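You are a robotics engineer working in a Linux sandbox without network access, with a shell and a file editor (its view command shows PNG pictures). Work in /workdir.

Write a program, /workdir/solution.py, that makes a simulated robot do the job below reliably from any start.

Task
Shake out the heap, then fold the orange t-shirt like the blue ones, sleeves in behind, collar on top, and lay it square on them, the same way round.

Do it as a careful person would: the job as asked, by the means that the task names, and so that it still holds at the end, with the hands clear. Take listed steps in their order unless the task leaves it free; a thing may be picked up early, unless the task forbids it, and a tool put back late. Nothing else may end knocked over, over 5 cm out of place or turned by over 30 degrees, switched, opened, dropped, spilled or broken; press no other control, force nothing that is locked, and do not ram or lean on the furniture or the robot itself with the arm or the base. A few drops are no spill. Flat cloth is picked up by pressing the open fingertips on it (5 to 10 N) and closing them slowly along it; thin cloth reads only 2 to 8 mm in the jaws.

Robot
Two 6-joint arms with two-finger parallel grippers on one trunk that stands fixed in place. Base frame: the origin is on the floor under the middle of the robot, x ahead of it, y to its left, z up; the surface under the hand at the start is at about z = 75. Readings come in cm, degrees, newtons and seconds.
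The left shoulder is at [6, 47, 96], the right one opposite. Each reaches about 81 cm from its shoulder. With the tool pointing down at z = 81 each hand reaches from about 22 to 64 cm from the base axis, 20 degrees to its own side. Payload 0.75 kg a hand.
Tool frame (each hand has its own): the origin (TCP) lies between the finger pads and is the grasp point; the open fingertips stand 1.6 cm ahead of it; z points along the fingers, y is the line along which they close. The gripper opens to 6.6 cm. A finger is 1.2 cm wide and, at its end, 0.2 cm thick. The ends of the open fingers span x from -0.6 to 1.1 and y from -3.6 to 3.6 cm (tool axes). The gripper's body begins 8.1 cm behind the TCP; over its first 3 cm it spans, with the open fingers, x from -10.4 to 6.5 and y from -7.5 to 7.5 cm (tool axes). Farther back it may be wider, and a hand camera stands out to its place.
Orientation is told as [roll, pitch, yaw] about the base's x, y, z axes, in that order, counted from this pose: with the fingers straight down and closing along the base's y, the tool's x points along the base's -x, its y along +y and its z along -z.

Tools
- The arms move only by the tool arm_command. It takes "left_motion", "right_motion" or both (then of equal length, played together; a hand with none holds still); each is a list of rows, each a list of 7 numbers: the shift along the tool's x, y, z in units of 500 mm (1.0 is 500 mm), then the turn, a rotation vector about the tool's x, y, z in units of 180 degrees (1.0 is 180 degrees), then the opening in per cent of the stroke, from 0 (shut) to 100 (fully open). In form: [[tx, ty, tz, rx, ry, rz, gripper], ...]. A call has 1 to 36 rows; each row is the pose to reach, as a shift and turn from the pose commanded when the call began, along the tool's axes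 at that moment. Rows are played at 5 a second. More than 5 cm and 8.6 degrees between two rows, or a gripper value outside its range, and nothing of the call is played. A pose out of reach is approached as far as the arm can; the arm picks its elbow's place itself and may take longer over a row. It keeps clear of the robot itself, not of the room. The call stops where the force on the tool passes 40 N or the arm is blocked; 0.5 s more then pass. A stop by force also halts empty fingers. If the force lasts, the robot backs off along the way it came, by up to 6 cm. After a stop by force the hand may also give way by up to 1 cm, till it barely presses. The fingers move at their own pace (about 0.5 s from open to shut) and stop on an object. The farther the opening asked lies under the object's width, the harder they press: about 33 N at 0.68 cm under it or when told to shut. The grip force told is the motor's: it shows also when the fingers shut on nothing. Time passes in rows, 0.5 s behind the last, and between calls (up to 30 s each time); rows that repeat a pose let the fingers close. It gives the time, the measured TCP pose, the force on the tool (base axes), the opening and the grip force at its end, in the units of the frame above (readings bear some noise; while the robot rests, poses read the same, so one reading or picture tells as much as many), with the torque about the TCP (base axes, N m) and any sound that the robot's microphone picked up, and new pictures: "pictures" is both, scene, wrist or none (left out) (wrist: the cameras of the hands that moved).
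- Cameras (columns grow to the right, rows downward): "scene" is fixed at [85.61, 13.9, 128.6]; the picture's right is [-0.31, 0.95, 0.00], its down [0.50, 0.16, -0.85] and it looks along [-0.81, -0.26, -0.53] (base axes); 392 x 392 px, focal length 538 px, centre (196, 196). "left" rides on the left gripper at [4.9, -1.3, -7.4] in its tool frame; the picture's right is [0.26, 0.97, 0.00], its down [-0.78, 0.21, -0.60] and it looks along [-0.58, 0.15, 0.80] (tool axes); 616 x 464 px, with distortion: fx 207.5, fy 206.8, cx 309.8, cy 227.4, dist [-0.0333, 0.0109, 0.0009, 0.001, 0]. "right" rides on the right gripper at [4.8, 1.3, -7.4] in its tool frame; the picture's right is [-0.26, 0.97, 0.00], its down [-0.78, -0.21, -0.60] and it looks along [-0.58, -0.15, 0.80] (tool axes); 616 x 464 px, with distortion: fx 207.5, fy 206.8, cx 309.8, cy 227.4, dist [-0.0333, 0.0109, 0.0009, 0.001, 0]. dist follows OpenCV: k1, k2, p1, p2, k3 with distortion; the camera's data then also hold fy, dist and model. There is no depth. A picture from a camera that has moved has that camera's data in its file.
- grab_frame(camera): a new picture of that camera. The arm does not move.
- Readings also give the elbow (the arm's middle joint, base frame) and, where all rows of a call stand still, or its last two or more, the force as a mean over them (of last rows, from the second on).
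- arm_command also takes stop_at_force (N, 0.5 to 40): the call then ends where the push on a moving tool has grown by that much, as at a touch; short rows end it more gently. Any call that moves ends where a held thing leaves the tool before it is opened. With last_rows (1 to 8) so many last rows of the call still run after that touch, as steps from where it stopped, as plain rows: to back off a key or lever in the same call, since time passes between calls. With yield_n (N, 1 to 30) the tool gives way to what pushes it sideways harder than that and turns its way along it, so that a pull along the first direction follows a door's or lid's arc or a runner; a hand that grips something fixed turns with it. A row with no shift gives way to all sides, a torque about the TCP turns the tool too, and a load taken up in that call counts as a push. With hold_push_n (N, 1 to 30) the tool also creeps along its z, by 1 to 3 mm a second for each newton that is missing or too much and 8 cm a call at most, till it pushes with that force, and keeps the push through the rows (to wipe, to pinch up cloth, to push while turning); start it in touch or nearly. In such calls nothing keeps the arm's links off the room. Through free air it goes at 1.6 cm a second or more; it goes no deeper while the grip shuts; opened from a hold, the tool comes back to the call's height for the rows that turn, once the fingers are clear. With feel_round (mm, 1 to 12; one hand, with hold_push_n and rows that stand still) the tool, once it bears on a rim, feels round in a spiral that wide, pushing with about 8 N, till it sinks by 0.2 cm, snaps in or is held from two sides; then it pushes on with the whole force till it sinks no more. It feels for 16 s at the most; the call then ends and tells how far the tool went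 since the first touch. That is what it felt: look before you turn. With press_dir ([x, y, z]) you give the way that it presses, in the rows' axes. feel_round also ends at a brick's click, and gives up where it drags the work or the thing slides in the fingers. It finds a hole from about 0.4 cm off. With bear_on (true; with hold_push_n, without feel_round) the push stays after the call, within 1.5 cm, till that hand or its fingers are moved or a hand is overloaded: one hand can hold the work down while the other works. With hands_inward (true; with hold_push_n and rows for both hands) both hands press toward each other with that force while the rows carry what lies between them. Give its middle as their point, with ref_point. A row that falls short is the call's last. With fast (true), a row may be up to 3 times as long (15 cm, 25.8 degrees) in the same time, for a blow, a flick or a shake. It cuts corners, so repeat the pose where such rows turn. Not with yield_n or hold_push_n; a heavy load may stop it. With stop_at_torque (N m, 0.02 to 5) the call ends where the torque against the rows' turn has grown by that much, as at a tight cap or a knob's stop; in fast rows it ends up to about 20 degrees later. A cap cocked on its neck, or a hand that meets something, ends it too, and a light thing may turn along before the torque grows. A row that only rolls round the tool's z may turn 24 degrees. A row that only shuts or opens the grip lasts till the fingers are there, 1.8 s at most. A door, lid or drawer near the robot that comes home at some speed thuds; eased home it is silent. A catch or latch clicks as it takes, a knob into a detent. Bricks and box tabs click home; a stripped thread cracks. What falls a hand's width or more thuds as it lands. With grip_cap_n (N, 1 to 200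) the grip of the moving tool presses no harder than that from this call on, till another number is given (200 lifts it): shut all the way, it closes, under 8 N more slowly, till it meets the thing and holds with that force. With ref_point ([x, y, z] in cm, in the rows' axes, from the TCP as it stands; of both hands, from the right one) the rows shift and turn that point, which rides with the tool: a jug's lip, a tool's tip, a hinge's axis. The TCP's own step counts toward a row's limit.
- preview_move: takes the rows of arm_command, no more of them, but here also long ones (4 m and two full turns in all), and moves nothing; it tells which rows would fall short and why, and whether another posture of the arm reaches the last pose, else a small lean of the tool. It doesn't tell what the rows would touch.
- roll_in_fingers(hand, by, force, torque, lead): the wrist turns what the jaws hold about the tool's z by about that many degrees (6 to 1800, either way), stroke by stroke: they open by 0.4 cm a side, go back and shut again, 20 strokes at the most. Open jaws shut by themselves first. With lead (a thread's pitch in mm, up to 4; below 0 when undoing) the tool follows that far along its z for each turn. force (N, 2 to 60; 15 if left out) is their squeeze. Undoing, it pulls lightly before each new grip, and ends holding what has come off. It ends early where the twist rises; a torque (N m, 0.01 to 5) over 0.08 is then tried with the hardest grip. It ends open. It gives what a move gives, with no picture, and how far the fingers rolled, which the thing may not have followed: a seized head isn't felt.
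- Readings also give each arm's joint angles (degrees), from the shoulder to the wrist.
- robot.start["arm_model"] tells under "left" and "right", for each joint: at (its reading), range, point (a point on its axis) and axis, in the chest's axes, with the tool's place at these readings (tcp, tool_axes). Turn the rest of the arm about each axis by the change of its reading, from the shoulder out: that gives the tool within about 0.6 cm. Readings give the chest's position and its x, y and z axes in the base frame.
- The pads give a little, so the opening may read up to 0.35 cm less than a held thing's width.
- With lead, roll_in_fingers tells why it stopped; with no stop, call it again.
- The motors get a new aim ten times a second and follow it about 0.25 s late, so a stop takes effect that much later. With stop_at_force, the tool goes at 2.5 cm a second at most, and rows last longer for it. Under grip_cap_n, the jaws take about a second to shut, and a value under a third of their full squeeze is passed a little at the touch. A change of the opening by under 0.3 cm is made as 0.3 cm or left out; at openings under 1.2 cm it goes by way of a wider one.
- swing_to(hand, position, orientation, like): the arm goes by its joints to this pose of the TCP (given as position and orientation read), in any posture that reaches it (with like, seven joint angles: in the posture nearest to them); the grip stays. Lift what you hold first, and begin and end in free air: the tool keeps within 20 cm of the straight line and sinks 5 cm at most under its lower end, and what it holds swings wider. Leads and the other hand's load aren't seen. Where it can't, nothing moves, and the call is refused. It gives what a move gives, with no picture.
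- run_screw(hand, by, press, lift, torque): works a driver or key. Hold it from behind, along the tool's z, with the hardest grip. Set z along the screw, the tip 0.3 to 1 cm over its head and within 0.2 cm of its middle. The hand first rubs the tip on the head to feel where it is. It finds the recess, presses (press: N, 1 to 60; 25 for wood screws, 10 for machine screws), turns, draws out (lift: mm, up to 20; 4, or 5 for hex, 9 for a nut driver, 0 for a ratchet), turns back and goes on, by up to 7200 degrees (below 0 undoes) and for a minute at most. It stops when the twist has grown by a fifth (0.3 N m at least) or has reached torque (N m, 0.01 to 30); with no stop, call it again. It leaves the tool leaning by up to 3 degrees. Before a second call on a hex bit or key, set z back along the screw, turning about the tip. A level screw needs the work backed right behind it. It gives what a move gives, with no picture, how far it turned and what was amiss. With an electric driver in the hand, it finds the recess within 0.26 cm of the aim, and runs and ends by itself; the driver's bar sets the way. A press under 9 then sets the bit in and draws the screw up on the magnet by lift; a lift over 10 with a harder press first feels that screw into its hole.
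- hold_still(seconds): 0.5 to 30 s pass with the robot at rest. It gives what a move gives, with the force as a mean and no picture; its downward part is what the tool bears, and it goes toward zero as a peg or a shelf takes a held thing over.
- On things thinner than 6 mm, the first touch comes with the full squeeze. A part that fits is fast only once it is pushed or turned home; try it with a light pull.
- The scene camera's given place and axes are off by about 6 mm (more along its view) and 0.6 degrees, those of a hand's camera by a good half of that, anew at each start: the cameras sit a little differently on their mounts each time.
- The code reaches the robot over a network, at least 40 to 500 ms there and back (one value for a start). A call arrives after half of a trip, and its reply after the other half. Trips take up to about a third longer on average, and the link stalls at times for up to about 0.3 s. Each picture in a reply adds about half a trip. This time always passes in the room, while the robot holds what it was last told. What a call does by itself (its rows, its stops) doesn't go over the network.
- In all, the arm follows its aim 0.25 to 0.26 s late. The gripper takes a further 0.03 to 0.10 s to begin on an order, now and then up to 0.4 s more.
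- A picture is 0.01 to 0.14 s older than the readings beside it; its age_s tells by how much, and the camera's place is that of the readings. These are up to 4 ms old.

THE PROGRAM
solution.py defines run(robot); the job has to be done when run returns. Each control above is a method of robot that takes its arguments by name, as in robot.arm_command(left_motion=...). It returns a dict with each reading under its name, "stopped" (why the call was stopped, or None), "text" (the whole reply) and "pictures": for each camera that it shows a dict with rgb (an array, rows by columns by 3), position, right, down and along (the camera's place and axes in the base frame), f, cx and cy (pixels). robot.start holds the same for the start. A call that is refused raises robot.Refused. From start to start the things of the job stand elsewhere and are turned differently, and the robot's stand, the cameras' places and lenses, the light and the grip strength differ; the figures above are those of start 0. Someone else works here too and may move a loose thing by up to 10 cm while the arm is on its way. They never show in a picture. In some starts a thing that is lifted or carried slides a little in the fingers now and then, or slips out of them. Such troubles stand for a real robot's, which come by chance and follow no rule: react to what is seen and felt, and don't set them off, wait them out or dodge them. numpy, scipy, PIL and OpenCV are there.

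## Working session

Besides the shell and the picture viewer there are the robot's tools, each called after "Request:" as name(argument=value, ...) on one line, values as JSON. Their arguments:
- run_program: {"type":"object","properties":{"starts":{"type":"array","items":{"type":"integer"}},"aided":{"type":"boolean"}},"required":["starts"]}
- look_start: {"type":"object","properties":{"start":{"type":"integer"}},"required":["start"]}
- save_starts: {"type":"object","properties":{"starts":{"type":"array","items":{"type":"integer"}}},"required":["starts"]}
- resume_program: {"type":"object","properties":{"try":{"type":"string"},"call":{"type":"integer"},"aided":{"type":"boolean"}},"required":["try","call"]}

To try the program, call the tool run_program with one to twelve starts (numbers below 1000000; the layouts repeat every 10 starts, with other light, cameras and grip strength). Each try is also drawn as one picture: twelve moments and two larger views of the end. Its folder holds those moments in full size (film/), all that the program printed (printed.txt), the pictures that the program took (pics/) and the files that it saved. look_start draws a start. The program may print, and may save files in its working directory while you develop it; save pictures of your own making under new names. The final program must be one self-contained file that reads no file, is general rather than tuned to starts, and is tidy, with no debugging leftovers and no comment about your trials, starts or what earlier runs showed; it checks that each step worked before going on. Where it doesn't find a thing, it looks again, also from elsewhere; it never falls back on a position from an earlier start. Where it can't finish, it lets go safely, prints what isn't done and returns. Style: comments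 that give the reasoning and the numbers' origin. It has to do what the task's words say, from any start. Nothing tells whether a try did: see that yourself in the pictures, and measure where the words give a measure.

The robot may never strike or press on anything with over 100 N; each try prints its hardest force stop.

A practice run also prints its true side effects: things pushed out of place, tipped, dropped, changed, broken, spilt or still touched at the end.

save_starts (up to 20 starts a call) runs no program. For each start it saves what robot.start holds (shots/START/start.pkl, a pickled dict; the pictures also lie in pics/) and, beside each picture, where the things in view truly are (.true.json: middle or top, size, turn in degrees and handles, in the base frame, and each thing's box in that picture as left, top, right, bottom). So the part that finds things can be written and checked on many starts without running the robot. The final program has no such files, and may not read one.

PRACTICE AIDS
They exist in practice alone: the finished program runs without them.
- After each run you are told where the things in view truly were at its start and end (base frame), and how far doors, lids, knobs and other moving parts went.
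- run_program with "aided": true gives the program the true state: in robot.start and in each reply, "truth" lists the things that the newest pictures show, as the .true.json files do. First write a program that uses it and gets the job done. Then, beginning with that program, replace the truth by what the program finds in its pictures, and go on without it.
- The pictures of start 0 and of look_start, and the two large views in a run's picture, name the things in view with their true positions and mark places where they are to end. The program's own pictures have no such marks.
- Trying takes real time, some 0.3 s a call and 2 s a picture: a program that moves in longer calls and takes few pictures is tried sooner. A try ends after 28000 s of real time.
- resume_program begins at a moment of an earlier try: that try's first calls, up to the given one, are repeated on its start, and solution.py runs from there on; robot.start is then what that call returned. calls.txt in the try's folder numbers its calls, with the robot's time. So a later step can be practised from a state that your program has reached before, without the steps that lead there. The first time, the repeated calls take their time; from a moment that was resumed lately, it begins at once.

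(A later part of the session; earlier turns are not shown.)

View /workdir/pics/a.png

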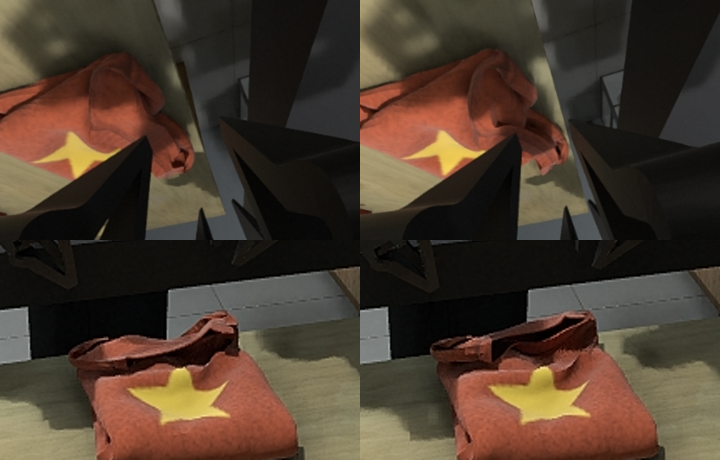

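```bash
cd /workdir; ls; ls dev src; wc -l src/*; cat dev/mk.sh; cat dev/y7.py; cat dev/z1.py
```

```text
dev
pics
runs
shots
solution.py
src
src_v1
src_v2
start0
dev:
M_007_start0.pkl
M_007_start2.pkl
M_007_start9.pkl
ba.py
ba2.py
ba3.py
brief.sh
cal_007_start0.pkl
cal_007_start2.pkl
cal_007_start9.pkl
carry.py
common.py
dbg.py
e1.py
e2.py
e3.py
e4.py
e5.py
ed.py
fake.py
free0.pkl
free1.pkl
free2.pkl
free3.pkl
free4.pkl
free5.pkl
free6.pkl
free7.pkl
free8.pkl
free9.pkl
hook.py
kin.py
last.sh
lib0.py
lib1.py
mk.sh
orth.py
prim.py
room0.pkl
room2.pkl
room3.pkl
room4.pkl
room5.pkl
room7.pkl
room8.pkl
room9.pkl
show.py
t1.py
t10.py
t11.py
t12.py
t13.py
t14.py
t15.py
t16.py
t17.py
t18.py
t19.py
t2.py
t20.py
t21.py
t22.py
t3.py
t4.py
t5.py
t6.py
t7.py
t8.py
t9.py
top.py
true_007_start0.pkl
true_007_start9.pkl
viz.py
x1.py
x10.py
x11.py
x2.py
x3.py
x4.py
x5.py
x6.py
x7.py
x8.py
x9.py
y1.py
y2.py
y3.py
y4.py
y5.py
y6.py
y7.py
y8.py
y9.py
z1.py
z1v.py

src:
10_geom.py
20_vision.py
25_colour.py
27_shirt.py
28_packet.py
29_tow.py
30_calib.py
40_body.py
45_hands.py
50_job.py
  243 src/10_geom.py
   97 src/20_vision.py
  109 src/25_colour.py
  145 src/27_shirt.py
   52 src/28_packet.py
   68 src/29_tow.py
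   91 src/30_calib.py
  107 src/40_body.py
  175 src/45_hands.py
  528 src/50_job.py
 1615 total
#!/bin/bash
# mk.sh experiment.py : build solution.py for an experiment
cd /workdir; cat src/*.py dev/hook.py "$@" > solution.py; python -c "import ast;ast.parse(open('/workdir/solution.py').read())"
def experiment(s,job):
    try: job.do()
    finally: job.let_go_safely()
    side(s,job,'side',job.pile.frame.origin)
RESUME=('036_start30',132)
def release(s,job,opening,way):
    h=job.hands; h.grip({x:[opening] for x in HANDS})
    h.move({x:[h.pose(x).moved((dx,0,dz)) for dx,dz in way] for x in HANDS},step=2)
    s.shot('right','up'); s.scene('up'); t=s.shirt(); s.say(t['neck'],t['top_z'],t['corners'],t['centre'])
def experiment(s,job): release(s,job,2.5,[(-3.5,-0.5),(-4,6)])
```

```bash
cd /workdir; cat src/50_job.py
```

```text
# ---------------------------------------------------------------- the job

# Right-hand poses (x, y, z, yaw, lean, toward) that work every joint and
# together see the whole table.
LOOKOUTS = [(30, -20, 108, 0, 0, 0), (40, -15, 100, 45, 10, 45), (36, -18, 100, 90, 30, 90),
            (45, -20, 100, 185, 10, 45), (38, -40, 100, 0, 0, 0), (30, -25, 112, 30, 15, 30)]


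# Points to hang the shirt from, as (u, v) and the way that their edge faces.
SHOULDERS, BESIDE_COLLAR, HEM = (-3.3, 11.2, 1), (-2.0, 8.5, 1), (-LENGTH, 10.5, -1)

# Half widths to fold to. The blue shirts are 16.3 cm wide, and the loops of the
# side folds spread by 0.7 cm under the upper half. The hem is to lie hidden.
HALF, HEM_HALF = 7.6, 7.1
OVERHANG = 1.0      # of the collar's tips over the hem; let go, they slide 1 cm more
STROKE_OUT = 1.5
PILE_HEIGHT = 4.0
ATTEMPTS = 6

# The outlines to be expected with the sleeves folded in, and then the hem's corners too.
SLEEVES_IN = mirror([(0, 4.2), (-1.6, HALF), (-18, HALF), (-LENGTH, 12.4)])
STRIP = mirror([(0, 4.2), (-1.6, HALF), (-LENGTH, HEM_HALF)])

# The towed corner's height by the way it has still to go. At 14 cm the edges
# behind it clear the pile, so they don't shove the top shirt, while the last
# corner still rests on the table, so the layers don't fall apart.
CLIMB = [(0, PILE_HEIGHT + 2.5), (4, 10), (10, 14), (22, 14), (36, 3.5)]


def bluntness(mask, points, radius):
    """The share of cloth in a disc round each point: a half on an edge, a quarter at a corner."""
    return MAP.sample(cv2.filter2D(np.float32(mask), -1, disc(radius) / disc(radius).sum()), points)


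def end_bite(mask, point):
    """A bite on the outline at this point, closing toward the cloth next to it."""
    cloth = MAP.xy[mask]
    near = cloth[np.linalg.norm(cloth - point, axis=1) < 5]
    return Bite(point, azimuth(near.mean(0) - point), 2.6, 3.8)


def aloft(hand, centre, aside, height, lean, yaw=None):
    """A holding pose, so far to the hand's own side of a place, leaning toward the other hand."""
    inward = -90 * SIDE[hand]
    return tip_pose(at(centre + [0, SIDE[hand] * aside], height),
                    attitude(inward if yaw is None else yaw, lean, inward))


def span(points, low, high):
    """Middle and half width, along v, of the (u, v) points between these two u."""
    across = points[(points[:, 0] > low) & (points[:, 0] < high), 1]
    if not len(across):
        raise Trouble("the shirt has not stayed flat")
    return (across.max() + across.min()) / 2, np.ptp(across) / 2


@dataclass(frozen=True)
class Fold:
    """A point of a side's edge and where it has to go, as (u, v), and how high on the way."""
    edge: np.ndarray
    end: tuple
    apex: float


def side_folds(frame, mask):
    """The next fold on each side of this outline: its sleeve, or else its hem's corner.

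    An edge that lay at v comes to lie at 2 * half - v, and the fold's loop and
    the bite take up some more.
    """
    points, folds = frame.local(outline(mask)), []
    middle, half = span(points, -2 * LENGTH, -24)
    low = points[points[:, 0] < -24]
    for side in (1, -1):
        tip = points[(side * points[:, 1] - 0.1 * points[:, 0]).argmax()]
        if side * tip[1] > 15:
            folds.append(Fold(tip, (tip[0], side * (2 * HALF + 3.1) - tip[1]), 9))
        # Nearer in, the corner has come over with the sleeve; a pinch would only roll the strip.
        elif half + side * middle > 10:
            # The whole fingertip has to come on the cloth, so 2.5 cm up from the corner.
            corner = low[(side * low[:, 1] - 0.5 * low[:, 0]).argmax()]
            above = low[np.abs(low[:, 0] - corner[0] - 2.5) < 1]
            edge = above[(side * above[:, 1]).argmax()] if len(above) else corner
            across = half - side * middle
            wanted = min(HEM_HALF, 2 * HALF - across) if across <= 10 else HEM_HALF
            folds.append(Fold(edge, (2.8 - LENGTH, side * (2 * wanted + 1.2 - 12.4)), 4))
    return folds


class Job:
    def __init__(self, robot):
        self.hands = Hands(robot)
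        self.free = None     # map of the table's clear parts
        self.bench = None    # middle of the place where the shirt is folded
        self.shirt = None    # where the shirt was last seen
        self.pile = None     # the top blue shirt as it was last seen
        self.picks = 0       # how often the heap has been picked at
        self.step = "finding the shirt and the pile"

    # ------------------------------------------------------------ looking round

    def look_round(self, shift):
        """Calibrate the arms, find shirt and pile, and choose the place to fold."""
        hands, views = self.hands, []
        for hand in HANDS:
            for lookout in LOOKOUTS:
                hands.move(hands.alone({hand: [hands.mirrored(hand, *lookout).moved(shift)]}), rest=1)
                views.append(hands.view(hand))
        marks, miss = calibrate(list(hands.arms.values()), views)
        if marks < 100 or miss > 1.5:
            raise Trouble("the arms could not be calibrated")
        sight = Sight(views, 1.0)
        shirt, pile = sight.piece("orange"), sight.piece("blue")
        if min(area(shirt), area(pile)) < 50:
            raise Trouble("the shirt or the pile is not to be seen")
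        self.shirt = MAP.xy[shirt].mean(0)
        # The heap's picture spills over the table round it.
        spill = np.uint8((sight.votes["orange"] > 0) & (MAP.distance(shirt) < 6))
        self.free = np.zeros(MAP.shape, bool)
        self.note_free(sight.bare | (cv2.dilate(spill | shirt, disc(1)) > 0))
        self.choose_bench()
        self.look_at_pile(MAP.xy[pile].mean(0))

    def note_free(self, mask):
        """Add to the clear table; specks and seams under 1.6 cm don't count as things."""
        self.free |= mask
        self.hands.room = MAP.distance(cv2.morphologyEx(np.uint8(self.free), cv2.MORPH_CLOSE, disc(0.8)) == 0)

    def choose_bench(self):
        """The place where the flat shirt, collar away, has room and its far end is in reach."""
        hands, edge = self.hands, Lay.EDGE + [LENGTH / 2, 0]
        # The shirt lands within 1.5 cm of its aim, and at the collar a finger goes 1 cm beyond it.
        margin = np.where(Lay.EDGE[:, 0] > -2, 3.0, 2.2)

        def cost(centre):
            cramped = np.maximum(margin - MAP.sample(hands.room, centre + edge), 0)
            # A hand pinches up to 71 cm from its shoulder, but awkwardly beyond 65.
            far = [np.linalg.norm(centre + (14, 5.5 * SIDE[hand]) - hands.arms[hand].shoulder[:2])
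                   for hand in HANDS]
            return ((cramped ** 2).sum() + 0.15 * max(max(far) - 65, 0) ** 2
                    + 0.4 * abs(centre[0] - 42) + 0.05 * abs(centre[1]))

        # Nearer than x = 37, the robot's stand is in the way of the hands at the hem.
        self.bench = min((np.array([x, y], float) for x in np.arange(37, 46, 0.5) for y in range(-14, 15)),
                         key=cost)

    def look(self, size=1.0):
        """Survey the shirt where it should be, and from farther off if it is not there."""
        for centre, spread in ((self.shirt, size), (self.bench, 1.6), (self.pile.frame.origin, 1.6)):
            for _ in range(2):
                sight = Sight(self.hands.survey(centre, spread))
                mask = sight.piece("orange")
                if area(mask) < 50:
                    break
                self.shirt = MAP.xy[mask].mean(0)
                if np.linalg.norm(self.shirt - centre) < 12:
                    break
                centre, spread = self.shirt, size
            if area(mask) >= 50:
                return sight
        raise Trouble("the shirt is not to be seen")

    def pile_hand(self, xy):
        return "right" if xy[1] < self.bench[1] else "left"

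    def pile_views(self, xy):
        """Three views round the pile, which only one hand reaches."""
        hands, hand = self.hands, self.pile_hand(xy)
        views = []
        for yaw in (105, 15, -75):
            hands.move(hands.alone({hand: [hands.overlook(hand, xy, -SIDE[hand] * yaw, 36, 0)]}), rest=1)
            views.append(hands.view(hand))
        return views

    def look_at_pile(self, xy):
        """Measure the pile, from right above it, and note the clear table round it."""
        for _ in range(3):
            views = self.pile_views(xy)
            self.pile = Packet(views, "blue", np.arange(3, 4.6, 0.5))
            if np.linalg.norm(self.pile.frame.origin - xy) < 5:
                self.note_free(Sight(views).bare)
                return
            xy = self.pile.frame.origin
        raise Trouble("the pile cannot be measured")

    def floor(self, xy):
        """Height of what the shirt lies on at a place."""
        return PILE_HEIGHT if self.pile.gap(xy) < 1 else 0.0

    # ------------------------------------------------------------ shaking out

    def pick_from_heap(self, mask):
        """Pinch an end that sticks out of the heap; another one at each new attempt."""
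        points = outline(mask)[::3]
        order = np.argsort(bluntness(mask, points, 7) + 0.004 * points[:, 0])
        ends = []
        for point in points[order]:
            if all(np.linalg.norm(point - end) > 8 for end in ends):
                ends.append(point)
        ends = np.roll(ends[:3], -self.picks, 0)
        self.picks += 1
        for end in ends:
            with contextlib.suppress(OutOfReach):
                return self.pinch_end(sorted(HANDS, key=lambda h: -SIDE[h] * (end - self.shirt)[1]),
                                      end_bite(mask, end))
        raise Trouble("no end of the heap is within reach")

    def pinch_end(self, choice, bite):
        """Take a bite with the first of these hands that reaches it; give that hand and its pose."""
        for hand in choice:
            with contextlib.suppress(OutOfReach):
                stance = self.hands.stance(hand, bite, height=self.floor(bite.edge))
                return hand, self.hands.pinch({hand: stance}, clearance=7, alone=True)[hand]
        raise OutOfReach(f"no hand can pinch at {np.round(bite.edge)}")

    @property
    def lane(self):
        """Middle of the line across the table on which the shirt is trailed; both hands reach it."""
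        return np.array([self.bench[0] - 6, self.bench[1] / 3])

    def trail(self, hand, held):
        """Shake the shirt by one point and lay its lowest end out toward the other hand.

        Gives a bite on that end, and its distance from the holding hand.
        """
        hands, other, lane = self.hands, OTHER[hand], self.lane
        # It hangs up to 42 cm long.
        hands.carry({hand: [held.moved(15 * UP), aloft(hand, lane, 0, 47, 45)]})
        hands.shake([hand])
        hands.carry({hand: [aloft(hand, lane, *row) for row in ((-11, 45, 55), (-10, 39, 50), (19, 17, 30))]},
                    step=3.5, rest=1)
        spot = lane + [0, SIDE[other] * 12]
        views = [hands.views_from({other: hands.overlook(other, spot + shift, SIDE[hand] * yaw, 28)})[0]
                 for shift, yaw in (((0, 0), 105), ((4, 0), 15))]
        mask = Sight(views).piece("orange")
        if area(mask) < 20:
            raise Trouble("the trailing end is not to be seen")
        points = outline(mask)
        # What lies behind the holding hand is only the picture of the raised cloth.
        offsets = points - hands.pose(hand).tip[:2]
        length = np.linalg.norm(offsets, axis=1) * (SIDE[other] * offsets[:, 1] > 0)
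        # A sleeve may lie aside, a little shorter than the shoulder; its tip is the sharper.
        tip = points[(length - 25 * bluntness(mask, points, 5)).argmax()]
        return end_bite(mask, tip), length.max()

    def shake_out(self, hand, held):
        """Open the heap: the lowest point of a hanging cloth is always one of its ends.

        Held by two opposite ends, a hem corner and a sleeve, the shirt hangs
        folded once along that line, and laid down it shows both shoulders.
        """
        hands = self.hands
        self.shirt = self.lane
        for _ in range(3):
            bite, length = self.trail(hand, held)
            other = OTHER[hand]
            if length > 24:
                break
            # A short trail means that the first point was no end: change over to the new one.
            hands.carry({hand: [aloft(hand, self.lane, 19, 6, 30)]})
            hands.let_go({hand: [0, 0]})
            hand, held = self.pinch_end([other, hand], bite)
        else:
            raise Trouble("the shirt does not hang long")
        held = hands.pinch({other: hands.stance(other, bite)})[other]
        hands.carry({other: [held.moved(12 * UP)]})
        # The ends are 41 cm apart, less the two pinches.
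        hands.carry({h: [aloft(h, self.bench - [2, 0], 17.5, 33, 45)] for h in HANDS})
        hands.shake(HANDS)
        hands.carry({h: [aloft(h, self.bench + [dx, 0], 17.5, height, 30) for dx, height in
                         ((11, 29), (10, 23), (-13, 3))] for h in HANDS}, step=4, rest=1)
        hands.let_go({h: [0, 2 * SIDE[h]] for h in HANDS}, 4.0)

    def hang_and_lay(self, lay, centre, u, v, outward):
        """Lift the shirt by two points of its top or bottom edge, shake it and lay it collar away.

        outward is 1 for the shoulders and -1 for the hem.
        """
        hands = self.hands
        edges = sorted((lay.edge_at((u, side * v), (outward, 0)) for side in (1, -1)), key=lambda p: -p[1])
        edges = dict(zip(HANDS, edges))
        inward = lay.frame.angle + 90 + 90 * outward
        stances = {h: hands.stance(h, Bite(edges[h], inward, 2.3, 3.5), edges[OTHER[h]]) for h in HANDS}
        held = hands.pinch(stances)
        self.shirt = centre
        line = held["left"].tip - held["right"].tip
        half = np.linalg.norm(line) / 2
        yaws = {h: yaw_of(held[h].axes) + 90 - azimuth(line) for h in HANDS}
        drop = (LENGTH + u if outward > 0 else -u) - 1.5

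        def both(rows):
            return {h: [aloft(h, centre + [dx, 0], half, height, lean, yaws[h]) for dx, height, lean in rows]
                    for h in HANDS}

        hands.carry({h: [held[h].moved(10 * UP)] for h in HANDS})
        hands.carry(both([(-5, drop + 9, 45)]), rest=2)
        hands.shake(HANDS)
        # The low edge touches down just short of its place and is drawn 3 cm, which smooths it.
        # The hands straighten up on the way: leaning in, they would curl the sleeves under.
        path = [(-2, drop + 6, 30), (-1.5, drop, 25), (0.45 * drop, 0.48 * drop, 10),
                (drop - 3.5, 4, 10), (drop - 0.5, 1.5, 10)]
        hands.carry(both([(outward * (along - LENGTH / 2), *rest) for along, *rest in path]), step=4, rest=1)
        hands.let_go({h: [2 * outward, SIDE[h]] for h in HANDS}, 4.0)

    def hang(self, lay, centre, count):
        """Hang the shirt from an edge that shows and can be reached; tell whether one could.

        A fold that lies in a pinch stays in, so the points change with the count of hangs.
        """
        options = [(lay.shows_shoulders, *points) for points in (SHOULDERS, BESIDE_COLLAR)]
        options = options[::-1] if count == 2 else options
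        for shows, *points in [*options, (lay.shows_hem, *HEM)]:
            with contextlib.suppress(OutOfReach):
                if shows and abs(lay.frame.u[0]) > 0.5:
                    self.hang_and_lay(lay, centre, *points)
                    return True
        return False

    def pick_to_turn(self, lay):
        """Pinch the hem's corner of a shirt that lies face up and collar away.

        Laid collar away by both hands, it would always come face up again.
        Shaken out by the corner across from the hand, it swaps sides.
        """
        corners = {hand: lay.edge_at((2.0 - LENGTH, -12.4 * side), (0, -side)) for hand, side in SIDE.items()}
        hand = min(HANDS, key=lambda h: np.linalg.norm(corners[h] - self.hands.arms[h].shoulder[:2]))
        return self.pinch_end([hand], Bite(corners[hand], lay.frame.angle + 90 * SIDE[hand], 2.5, 3.5))

    def foldable(self, lay):
        """Whether the hands reach all that they will have to take and lay down."""
        try:
            for mask in (lay.mask, MAP.draw(lay.frame.place(SLEEVES_IN))):
                for fold in side_folds(lay.frame, mask):
                    self.plan_fold(lay.frame, fold)
            self.plan_half(lay.frame, MAP.draw(lay.frame.place(STRIP)))
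        except OutOfReach:
            return False
        return True

    def spread(self):
        """Bring the shirt to lie flat on the bench, face down and collar away."""
        hangs, turning, aim = 0, False, self.bench
        for _ in range(12):
            lay = Lay(self.look())
            off = lay.centre - self.bench
            away = lay.frame.u[0] > 0.95 and np.linalg.norm(off) < 4.5
            # A sleeve whose tip is tucked under is worth another hang or two, but no more.
            if away and not lay.face_up and lay.flat(1.5 + 0.6 * max(hangs, 1)) and self.foldable(lay):
                return lay
            if away and hangs and lay.flat(4.0):
                aim = self.bench + np.clip(aim - self.bench - 0.8 * off, -2, 2)
            try:
                turning = away and lay.face_up and lay.shows_hem and not turning
                hangs += 1
                if turning or hangs > 4 or not self.hang(lay, aim, hangs - 1):
                    hangs = 0
                    self.shake_out(*(self.pick_to_turn(lay) if turning else self.pick_from_heap(lay.mask)))
            except Trouble as trouble:
                self.recover(trouble)
        raise Trouble("the shirt does not come to lie flat")

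    # ------------------------------------------------------------ folding

    def plan_fold(self, frame, fold):
        """The hand for a side fold, its stance, and its pose at the end."""
        hands, inward = self.hands, frame.angle - 90 * np.sign(fold.edge[1])
        edge, end = frame.place([fold.edge, fold.end])

        def stretch(hand):
            # Pinching takes more reach than laying down, for which the hand may lean farther.
            return (np.linalg.norm([edge, end] - hands.arms[hand].shoulder[:2], axis=1) + (4, 0)).max()

        for hand in sorted(HANDS, key=stretch):
            with contextlib.suppress(OutOfReach):
                stance = hands.stance(hand, Bite(edge, inward, 2.5, 3.5))
                last = tip_pose(at(end, 2), stance[0].axes)
                if stretch(hand) < 75 and hands.arms[hand].posture(hands.arms[hand].eased(last)) is not None:
                    return hand, stance, last
        raise OutOfReach(f"no hand can fold from {np.round(edge)} to {np.round(end)}")

    def fold_in(self, frame, fold):
        hands = self.hands
        hand, stance, last = self.plan_fold(frame, fold)
        hands.turn_over(hands.pinch({hand: stance}, alone=True), {hand: last}, fold.apex)
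        hands.let_go({hand: -1.5 * np.sign(fold.edge[1]) * frame.v}, 2.0)

    def fold_sides(self, lay):
        """Fold the sleeves and then the hem's corners onto the back; give the strip's outline."""
        mask = lay.mask
        for _ in range(5):
            folds = side_folds(lay.frame, mask)
            if not folds:
                return mask
            for fold in folds:
                try:
                    self.fold_in(lay.frame, fold)
                except Missed as trouble:
                    print(f"Trying again: {trouble}.")
            mask = self.look().piece("orange")
        raise Trouble("the sides do not stay folded in")

    def plan_half(self, frame, mask):
        """Stances beside the collar, and poses that bring the shoulders square over the hem."""
        hands, points = self.hands, frame.local(MAP.xy[mask])
        (middle, half), (hem_middle, hem_half) = span(points, -16, -4), span(points, -32, -26)
        top, hem = points[:, 0].max(), points[np.abs(points[:, 1] - hem_middle) < 5, 0].min()
        if (abs(middle) > 1.5 or abs(half - HALF) > 1.1 or abs(hem_middle - middle) > 2.5
                or hem_half > half + 1.0 or abs(top - hem - LENGTH) > 2.5):
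            raise Trouble("the strip is not straight")
        edges, ends = {}, {}
        for hand, side in SIDE.items():
            v = middle + side * (half - 1.7)
            u = points[np.abs(points[:, 1] - v) < 0.3, 0].max()
            edges[hand] = frame.place((u, v))
            # The fingertips hold the cloth 2.5 cm from its edge.
            ends[hand] = frame.place((hem - OVERHANG + (top - u) + 2.5, v + hem_middle - middle))
        stances, lands = {}, {}
        for hand in HANDS:
            # A bite this deep takes the folded sleeves along.
            bite = Bite(edges[hand], frame.angle + 180, 4.2, 5.2)
            stances[hand] = hands.stance(hand, bite, edges[OTHER[hand]])
            lands[hand] = hands.landing(hand, ends[hand], yaw_of(stances[hand][0].axes), ends[OTHER[hand]])
        return stances, lands

    def fold_half(self, frame, mask):
        """Lay the shoulders over onto the hem, which brings the collar's front up."""
        stances, lands = self.plan_half(frame, mask)
        self.shirt = frame.place((-0.75 * LENGTH, 0))
        self.hands.turn_over(self.hands.pinch(stances), lands, 12)
        self.hands.let_go({hand: -STROKE_OUT * frame.u for hand in HANDS}, 2.5)

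    def look_at_packet(self):
        packet = Packet(self.look(0.5).views, "orange", np.arange(1, 4, 0.5))
        if not packet.neat(self.pile):
            raise Trouble("the shirt is not folded neatly")
        return packet

    # ------------------------------------------------------------ onto the pile

    def take_corner(self, hand, packet, side, height=0.0):
        """Pinch all layers at a corner of the fold; give the pose and the tow from there."""
        hands, frame = self.hands, packet.frame
        edge = frame.place(packet.size / 2 * (-1, side) + (0.3, -2.4 * side))
        bite = Bite(edge, frame.angle - 15 * side, 4.2, 5.4)
        stance = hands.stance(hand, bite, height=height, slack=15)
        held = hands.pinch({hand: stance}, clearance=5, alone=True)[hand]
        # Let go, the gathered corner springs out to 2 cm from the fingertips.
        return held, Tow(packet, np.array([2.0 - packet.size[0] / 2, frame.local(held.tip[:2])[1]]))

    def tow_onto_pile(self, packet):
        hands, pile = self.hands, self.pile
        hand = self.pile_hand(pile.frame.origin)
        # Fold over fold: the collar's end is soft and its length less sure.
        goal = Frame(pile.frame.place(((packet.size[0] - pile.size[0]) / 2 - 0.1, 0)), pile.frame.angle)
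        side = -np.sign(goal.local(self.bench)[1])
        held, tow = self.take_corner(hand, packet, side)
        # The fold's other corner drags on the pile's edge, which turns the shirt by 6 degrees.
        goal = tow.turned(goal, -6 * side)
        room = np.where(pile.gap(MAP.xy) < 6, 9.0, hands.room)
        frames = tow.best_way(goal, room, pile, hands.arms[hand].shoulder[:2])
        self.shirt = (self.bench + goal.origin) / 2
        hands.carry({hand: tow.poses(frames, yaw_of(held.axes), CLIMB)}, step=3.4, rest=1)
        hands.let_go({hand: -0.5 * goal.u}, 4.0)

    def check_pile(self):
        """The shirt has to be neat, square on the pile, and to hide the blue ones under it."""
        pile = self.pile
        self.shirt = pile.frame.origin
        views = self.pile_views(self.shirt)
        packet = Packet(views, "orange", PILE_HEIGHT + np.arange(1, 5, 0.5))
        edges = packet.bounds(pile.frame) - np.outer([-0.5, 0.5], pile.size)
        # Blue beside the packet would show that the pile is no longer where it was measured.
        sight, gap = Sight(views, PILE_HEIGHT - 0.5), packet.gap(MAP.xy)
        beside = (sight.votes["blue"] >= np.maximum(sight.seen, 2)) & (gap > 2.5) & (gap < 10)
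        if not (packet.neat(pile) and packet.collar_out):
            raise Trouble("the shirt has not stayed neat")
        if np.abs(edges).max() > 2.1 or abs(wrap(packet.frame.angle - pile.frame.angle)) > 9 or area(beside) > 6:
            raise Trouble("the shirt does not lie square on the pile")

    # ------------------------------------------------------------ the whole job

    def recover(self, trouble):
        print(f"Trying again: {trouble}.")
        self.let_go_safely()

    def let_go_safely(self):
        """Put down what the hands hold, open them and take them up."""
        hands = self.hands
        held = {hand: hands.pose(hand) for hand in HANDS if hands.holds(hand)}
        if held:
            with contextlib.suppress(Trouble):
                hands.move({hand: [tip_pose(at(pose.tip[:2], self.floor(pose.tip[:2]) + 3),
                                            attitude(yaw_of(pose.axes)))]
                            for hand, pose in held.items()}, step=3)
        for hand in HANDS:
            if hand in held or hands.pose(hand).tip[2] < TABLE_Z + 15:
                hands.rise(hand)

    def get_bearings(self):
        """Look round, and from other places if that fails."""
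        for shift in ((0, 0, 0), (4, 0, 3), (-2, 0, 5)):
            try:
                return self.look_round(shift)
            except Trouble as trouble:
                last = trouble
                print(f"Trying again: {trouble}.")
        raise last

    def do(self):
        """Whatever goes wrong, the shirt can be taken up as a heap and begun again."""
        self.get_bearings()
        for attempts_left in reversed(range(ATTEMPTS)):
            try:
                self.step = "shaking the shirt out"
                lay = self.spread()
                self.step = "folding the shirt"
                self.fold_half(lay.frame, self.fold_sides(lay))
                packet = self.look_at_packet()
                self.step = "laying the shirt square on the pile"
                self.look_at_pile(self.pile.frame.origin)
                self.tow_onto_pile(packet)
                return self.check_pile()
            except Trouble as trouble:
                if not attempts_left:
                    raise
                self.recover(trouble)
```

```bash
cd /workdir; cat src/10_geom.py src/20_vision.py src/25_colour.py
```

```text
import contextlib
import itertools
from dataclasses import dataclass, replace

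import cv2
import numpy as np
from scipy import ndimage
from scipy.spatial import cKDTree
from scipy.spatial.transform import Rotation

HANDS = ("left", "right")
SIDE = {"left": 1, "right": -1}
OTHER = {"left": "right", "right": "left"}
TABLE_Z = 75.0
TIP = 1.6       # the fingertips stand this far ahead of the TCP
STROKE = 6.6    # opening of the gripper at 100 per cent
UP = np.array([0.0, 0.0, 1.0])
TOOL_DOWN = np.diag([-1.0, 1.0, -1.0])


class Trouble(Exception):
    """A step did not work; the caller looks again and decides anew."""


class OutOfReach(Trouble):
    """No place or pose was found for a pinch; nothing has moved."""


class Missed(Trouble):
    """A pinch came up empty; the cloth lies about as it did."""


# ---------------------------------------------------------------- geometry

def unit(v):
    v = np.asarray(v, float)
    return v / np.linalg.norm(v, axis=-1, keepdims=True)


def heading(degrees):
    return np.array([np.cos(np.radians(degrees)), np.sin(np.radians(degrees))])


def azimuth(v):
    return float(np.degrees(np.arctan2(v[1], v[0])))


def wrap(degrees):
    return (degrees + 180.0) % 360.0 - 180.0


def turn(rotvec):
    return cv2.Rodrigues(np.asarray(rotvec, float))[0]


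def rotvec(matrix):
    return Rotation.from_matrix(matrix).as_rotvec()


def at(xy, height):
    """The point over xy at this height above the table."""
    return np.array([xy[0], xy[1], TABLE_Z + height])


def attitude(yaw, lean=0.0, toward=0.0):
    """Tool axes: fingers down and yawed, then leaning toward an azimuth."""
    dx, dy = heading(toward)
    return (turn(np.radians(lean) * np.array([dy, -dx, 0.0]))
            @ turn(np.radians(yaw) * UP) @ TOOL_DOWN)


@dataclass(frozen=True)
class Pose:
    """Place and axes of a TCP, and the opening of its fingers in cm."""
    p: np.ndarray
    axes: np.ndarray
    opening: float = 0.0

    def moved(self, shift):
        return replace(self, p=self.p + np.asarray(shift, float))

    def opened(self, opening):
        return replace(self, opening=opening)

    @property
    def tip(self):
        return self.p + TIP * self.axes[:, 2]


def tip_pose(tip, axes, opening=0.0):
    """The pose that puts the point between the fingertips at tip."""
    return Pose(np.asarray(tip, float) - TIP * axes[:, 2], axes, opening)


# Corners of the gripper's rails, camera and motor housing, from the fingertips.
BULK = np.array([[x, sign * y, -9.7] for x, y in ((3.5, 7.5), (-3.5, 7.5), (6.5, 3), (-10.4, 3))
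                 for sign in (1, -1)])


def bulk(pose):
    return pose.tip + BULK @ pose.axes.T


def stand_lack(p, axes):
    """How far a hand that reads as p, axes has to rise before the robot lets it near its stand.

    The stand ends at x = 17.3 and z = 83.3; the robot keeps 3 cm above it.
    """
    x, _, z = bulk(Pose(p, axes)).T
    return max(0.0, (86.5 - 5 * np.maximum(x - 17.8, 0) - z).max())


def swing(a, b):
    """The shortest turn, as a rotation vector, that takes direction a to b."""
    axis = np.cross(a, b)
    return axis * np.arctan2(np.linalg.norm(axis), a @ b) / (np.linalg.norm(axis) + 1e-12)


def blend(a, b, part, long_way=False):
    """The pose this part of the way from a to b; the wrist may roll the long way round."""
    lean = swing(a.axes[:, 2], b.axes[:, 2])
    roll = rotvec((turn(lean) @ a.axes).T @ b.axes)[2]
    if long_way:
        roll -= np.copysign(2 * np.pi, roll)
    return tip_pose(a.tip + part * (b.tip - a.tip),
                    turn(part * lean) @ a.axes @ turn(part * roll * UP),
                    a.opening + part * (b.opening - a.opening))


class Arm:
    """Kinematics of one arm, with the errors that its readings leave out.

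    errors holds six joint offsets, a turn and a shift of the camera on its
    mount (tool axes) and a shift of the arm's foot; radians and cm.
    """

    ERROR_SPREAD = np.r_[np.radians([1.2, 0.6, 0.8, 3, 3, 3]), np.radians([0.35] * 3),
                         [0.25] * 3, 0.8, 0.8, 0.3]

    def __init__(self, model, chest, chest_axes):
        to_base = np.array(chest_axes, float).T
        self.joints = [i for i, axis in enumerate(model["axis"]) if any(axis)]
        self.rest = np.radians(model["at"])[self.joints]
        self.limits = np.radians(model["range"])[self.joints]
        self.points = np.array(model["point"])[self.joints] @ to_base.T + chest
        self.directions = unit(np.array(model["axis"])[self.joints] @ to_base.T)
        self.tcp = to_base @ model["tcp"] + chest
        self.tool = turn(rotvec(to_base @ np.array(model["tool_axes"]).T))
        self.shoulder = self.points[1]
        self.hand_length = np.linalg.norm(self.tcp - self.points[4])
        self.length = (np.linalg.norm(self.points[2] - self.points[1])
                       + np.linalg.norm(self.points[4] - self.points[2]))
        # The shoulder's stop keeps the upper arm above the level; 2 degrees are spared.
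        self.lowest_rise = (np.arcsin(unit(self.points[2] - self.shoulder)[2])
                            - (self.limits[1, 1] - self.rest[1]) + np.radians(2))
        self.errors = np.zeros(len(self.ERROR_SPREAD))
        self.cast = None    # its camera's colour cast, from its first picture

    def forward(self, q):
        """TCP, tool axes and each joint's point and direction at these angles."""
        r, t = np.eye(3), np.zeros(3)
        points, directions = [], []
        for point, direction, angle in zip(self.points, self.directions, q - self.rest):
            points.append(r @ point + t)
            directions.append(r @ direction)
            step = turn(direction * angle)
            t, r = t + r @ (point - step @ point), r @ step
        return r @ self.tcp + t, r @ self.tool, np.array(points), np.array(directions)

    def inverse(self, p, axes, q):
        """Angles near q that give this pose (damped least squares), or None."""
        for _ in range(40):
            here, tool, points, directions = self.forward(q)
            miss = np.r_[p - here, 20 * cv2.Rodrigues(axes @ tool.T)[0].ravel()]
            if np.linalg.norm(miss) < 0.02:
                return q
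            jac = np.vstack([np.cross(directions, here - points).T, 20 * directions.T])
            step = jac.T @ np.linalg.solve(jac @ jac.T + 0.3 * np.eye(6), miss)
            q = q + step * min(1.0, 0.4 / np.abs(step).max())
        return None

    def readings_for(self, pose, q):
        """The joint readings at which the hand truly has this pose, or None."""
        offsets = self.errors[:6]
        # A joint that has come to rest at its stop may stay there.
        low = np.minimum(self.limits[:, 0] + 0.01, q - 0.002)
        high = np.maximum(self.limits[:, 1] - 0.01, q + 0.002)
        q = self.inverse(pose.p - self.errors[12:], pose.axes, q + offsets)
        if q is None:
            return None
        q = q - offsets
        return q if ((q > low) & (q < high)).all() else None

    def corrected(self, q, p, axes):
        """Where a frame on the hand truly is that reads as p, axes at angles q."""
        read_p, read_axes = self.forward(q)[:2]
        true_p, true_axes = self.forward(q + self.errors[:6])[:2]
        change = true_axes @ read_axes.T
        return true_p + self.errors[12:] + change @ (p - read_p), change @ axes

    def reaches(self, pose):
        """Whether the pose leaves 1.5 cm of stretch and 8 degrees of wrist bend to spare."""
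        wrist = pose.p - self.hand_length * pose.axes[:, 2] - self.shoulder
        distance = np.linalg.norm(wrist)
        if distance > self.length - 1.5:
            return False
        # Upper arm and forearm are equally long, and the elbow is up.
        slope, bend = np.arcsin(wrist[2] / distance), np.arccos(distance / self.length)
        forearm = np.r_[np.cos(slope - bend) * unit(wrist[:2]), np.sin(slope - bend)]
        return (slope + bend > self.lowest_rise
                and forearm @ pose.axes[:, 2] > np.cos(self.limits[4, 1] - np.radians(8)))

    def eased(self, pose):
        """The nearest pose in reach: leaned, and raised if its body would then touch the table."""
        for _ in range(4):
            leaned = self.leaned(pose)
            lack = TABLE_Z + 2.5 - bulk(leaned)[:, 2].min()
            if lack < 0.1:
                break
            pose = pose.moved(0.7 * lack * UP)
        return leaned

    def leaned(self, pose):
        """The pose, leaned away from the shoulder about the fingertips as far as reach needs."""
        if self.reaches(pose):
            return pose
        full = swing(pose.axes[:, 2], unit(pose.tip - self.shoulder))
        low, high = 0.0, 1.0
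        for _ in range(9):
            part = (low + high) / 2
            if self.reaches(tip_pose(pose.tip, turn(part * full) @ pose.axes)):
                high = part
            else:
                low = part
        return tip_pose(pose.tip, turn(high * full) @ pose.axes, pose.opening)

    def posture(self, pose):
        """Joint readings for the pose with the wrist rolled either way, or None."""
        for roll in (0.0, 2.0, -2.0):
            q = self.readings_for(pose, np.r_[self.rest[:5], roll])
            if q is not None:
                return q
        return None


# ---------------------------------------------------------------- pictures

class Grid:
    """A map of the table seen from above: x runs up the rows, y to the left."""

    def __init__(self, x_range, y_range, per_cm):
        self.far, self.left, self.per_cm = x_range[1], y_range[1], per_cm
        xs = np.arange(x_range[1], x_range[0], -1 / per_cm)
        ys = np.arange(y_range[1], y_range[0], -1 / per_cm)
        self.xy = np.stack(np.meshgrid(xs, ys, indexing="ij"), -1)
        self.shape = self.xy.shape[:2]

    def place(self, pixels):
        """Table coordinates of (column, row) pairs."""
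        return np.array([self.far, self.left]) - np.asarray(pixels, float)[..., ::-1] / self.per_cm

    def pixel(self, xy):
        return ((np.array([self.far, self.left]) - xy) * self.per_cm)[..., ::-1]

    def sample(self, image, xy):
        columns, rows = np.moveaxis(self.pixel(np.asarray(xy, float)), -1, 0)
        return ndimage.map_coordinates(image.astype(np.float32), [rows, columns],
                                       order=1, mode="nearest")

    def draw(self, polygon):
        image = np.zeros(self.shape, np.uint8)
        cv2.fillPoly(image, [np.round(16 * self.pixel(polygon)).astype(np.int32)], 1, shift=4)
        return image > 0

    def distance(self, mask):
        """Distance in cm from the mask's outline, below zero inside it."""
        def outside(m):
            return cv2.distanceTransform((~m).astype(np.uint8), cv2.DIST_L2, 5)
        return (outside(mask) - outside(~mask)) / self.per_cm


# The area that both arms work in, with a margin for what lies about it.
MAP = Grid((14, 80), (-72, 48), 5)

# The part of a hand's picture that its shut fingers hide, with a margin, as
# shares of the picture's width and height.
FINGERS = np.array([[0.503, 0.37], [0.32, 0.41], [0.18, 0.49], [0.14, 0.80], [0.04, 1.0],
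                    [0.97, 1.0], [0.87, 0.80], [0.83, 0.49], [0.69, 0.41]])


class View:
    """One picture of a hand's camera and the arm's angles when it was taken."""

    def __init__(self, picture, arm, angles):
        self.rgb = picture["rgb"]
        if arm.cast is None:
            arm.cast = colour_cast(self.rgb)
        self.colours = colours(self.rgb, arm.cast)
        self.arm, self.angles = arm, angles
        self.lens = np.array([[picture["f"], 0, picture["cx"]],
                              [0, picture.get("fy", picture["f"]), picture["cy"]], [0, 0, 1]])
        self.dist = np.array(picture.get("dist", np.zeros(5)), float)
        self.read_p = np.array(picture["position"], float)
        self.read_axes = turn(rotvec(np.array([picture[k] for k in ("right", "down", "along")]).T))
        self.clear = np.ones(self.rgb.shape[:2], np.uint8)
        cv2.fillPoly(self.clear, [np.int32(FINGERS * self.clear.shape[::-1])], 0)
        self.locate()

    def locate(self):
        """Take up the arm's present calibration."""
        tool = self.arm.forward(self.angles)[1]
        errors = self.arm.errors
        self.p, self.axes = self.arm.corrected(self.angles, self.read_p + tool @ errors[9:12],
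                                               turn(tool @ errors[6:9]) @ self.read_axes)

    def pixels(self, points):
        """Where points show in the picture; far outside it if they don't."""
        x, y, z = np.moveaxis((points - self.p) @ self.axes, -1, 0)
        x, y = x / np.maximum(z, 1e-3), y / np.maximum(z, 1e-3)
        r2 = np.minimum(x * x + y * y, 9.0)
        k1, k2, p1, p2, k3 = self.dist
        gain = 1 + r2 * (k1 + r2 * (k2 + r2 * k3))
        bent = np.stack([x * gain + 2 * p1 * x * y + p2 * (r2 + 2 * x * x),
                         y * gain + p1 * (r2 + 2 * y * y) + 2 * p2 * x * y], -1)
        bent[r2 > 5] = -9
        return bent * np.diag(self.lens)[:2] + self.lens[:2, 2]

    def from_above(self, images, height=0.0, grid=MAP):
        """Per-pixel images of this view, laid onto the level plane at a height."""
        points = np.dstack([grid.xy, np.full(grid.shape, TABLE_Z + height)])
        where = self.pixels(points).astype(np.float32)
        return [cv2.remap(np.float32(image), where, None, cv2.INTER_LINEAR) for image in images]

    def slant(self, grid=MAP):
        """Tangent of the angle from the vertical at which each map cell is seen."""
        return np.linalg.norm(grid.xy - self.p[:2], axis=-1) / (self.p[2] - TABLE_Z)

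    def rays_to(self, xy):
        """Directions, in the camera's axes, to these places on the table."""
        return unit((np.c_[xy, np.full(len(xy), TABLE_Z)] - self.p) @ self.axes)


# ---------------------------------------------------------------- colours
# Log ratios of the channels don't change with shade or exposure. As (red over
# green, blue over green), the orange cloth is about (0.65, -0.3), pale wood
# (0.07, -0.29), brown wood (0.27, -0.75), the yellow print (0.15, -0.85) and the
# blue cloth (-0.45, 0.4). Print and brown wood are too alike to part, so print
# is sought only within a shirt.

PALE_WOOD = np.array([0.07, -0.29])


def log_ratios(rgb):
    """Each pixel's two ratios, and where it is too dark for them to mean anything."""
    red, green, blue = cv2.split(np.log(cv2.GaussianBlur(np.float32(rgb), (0, 0), 0.7) + 2))
    return np.dstack([red - green, blue - green]), np.maximum(red, blue) < np.log(35)


def colour_cast(rgb):
    """How far light and camera shift the ratios (up to 0.1), going by the pale table top."""
    ratios, dark = log_ratios(rgb)
    pale = (np.abs(ratios - PALE_WOOD).max(-1) < 0.18) & ~dark
    return np.median(ratios[pale], axis=0) - PALE_WOOD if pale.mean() > 0.1 else np.zeros(2)


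def colours(rgb, cast):
    """Masks of the shirts' colours, the two woods, and what is dark or grey as the robot is."""
    ratios, dark = log_ratios(rgb)
    r, b = np.moveaxis(ratios - cast, -1, 0)
    # Both woods give 0.06 on this scale and the cloth 0.65; the limit lies midway.
    warm = (r + 0.45 * (b + 0.3) > 0.36) & (b > -0.7) & ~dark
    # The blurred rim of a red thing on wood would pass for orange.
    red_thing = cv2.erode(np.uint8(warm & (b > -0.1)), np.ones((3, 3)))
    orange = warm & (b < -0.1) & (cv2.dilate(red_thing, np.ones((9, 9))) == 0)
    wood = (b < -0.13) & (b > -1.1) & (r > -0.1) & (r < 0.4) & ~warm & ~dark
    return {"orange": orange,
            # Where it is overexposed, the print pales.
            "yellow": (b < np.where(rgb[..., 1] > 225, -0.36, -0.48)) & (r < 0.38) & ~dark,
            "blue": (b - r > 0.3) & (b > 0.1) & ~dark,
            "wood": wood,
            "brown": wood & (b < -0.5),
            "dull": dark | ((np.abs(r) < 0.15) & (np.abs(b - 0.03) < 0.15))}


def largest_piece(mask):
    """The largest connected part of a mask, with its holes filled."""
    labels, count = ndimage.label(mask)
    if not count:
        return mask
    return ndimage.binary_fill_holes(labels == 1 + np.bincount(labels.ravel())[1:].argmax())


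def disc(radius):
    size = 2 * round(radius * MAP.per_cm) + 1
    return cv2.getStructuringElement(cv2.MORPH_ELLIPSE, (size, size))


def area(mask):
    return mask.sum() / MAP.per_cm ** 2


class Sight:
    """What several views together show on a level plane.

    A thing's picture spills over the table behind it, another way in each
    view, so its outline is what all views that see a place agree on.
    """

    def __init__(self, views, height=0.5):
        self.views = views
        names = ("orange", "yellow", "blue", "wood", "brown")
        self.votes = {name: np.zeros(MAP.shape) for name in names}
        self.covered, self.seen = np.zeros(MAP.shape), np.zeros(MAP.shape)
        for view in views:
            clear, dull, *masks = view.from_above(
                [view.clear, view.colours["dull"], *(view.colours[name] for name in names)], height)
            covered = (clear > 0.99) & (view.slant() < 1.5)
            self.covered += covered
            # Where an arm is in the way, this view has no vote.
            seen = covered & (dull < 0.5)
            self.seen += seen
            masks = {name: mask > 0.5 for name, mask in zip(names, masks)}
            # The print, 8 cm across, belongs to the shirt round it.
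            between = MAP.distance(MAP.distance(masks["orange"]) < 4) < -4
            masks["orange"] |= between & (MAP.distance(masks["yellow"]) < 0.8)
            for name, mask in masks.items():
                self.votes[name] += seen & mask

    @property
    def bare(self):
        """Where the table's wood shows. A brown patch under 5 cm wide is a yellowish thing."""
        brown = np.uint8(self.votes["brown"] > 0.5 * self.seen)
        wide = cv2.morphologyEx(cv2.morphologyEx(brown, cv2.MORPH_CLOSE, disc(1.5)), cv2.MORPH_OPEN, disc(2.5))
        thing = (brown > 0) & (cv2.dilate(wide, disc(2.5)) == 0)
        return (self.votes["wood"] > 0.5 * self.seen) & (self.seen > 0.3 * self.covered) & ~thing

    def piece(self, colour):
        """Outline of the largest garment of this colour, with its print."""
        votes = self.votes[colour]
        mask = (votes > 0.4 * self.covered) & (votes >= self.seen)
        return largest_piece(cv2.morphologyEx(np.uint8(mask), cv2.MORPH_OPEN, disc(0.3)) > 0)

    def print_on(self, colour):
        """The yellow print: what all views call yellow within that garment's hull."""
        cloth = self.piece(colour)
        if not cloth.any():
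            return cloth
        hull = MAP.draw(cv2.convexHull(np.float32(MAP.xy[cloth]))[:, 0])
        return largest_piece(hull & (self.seen > 0) & (self.votes["yellow"] >= self.seen))
```

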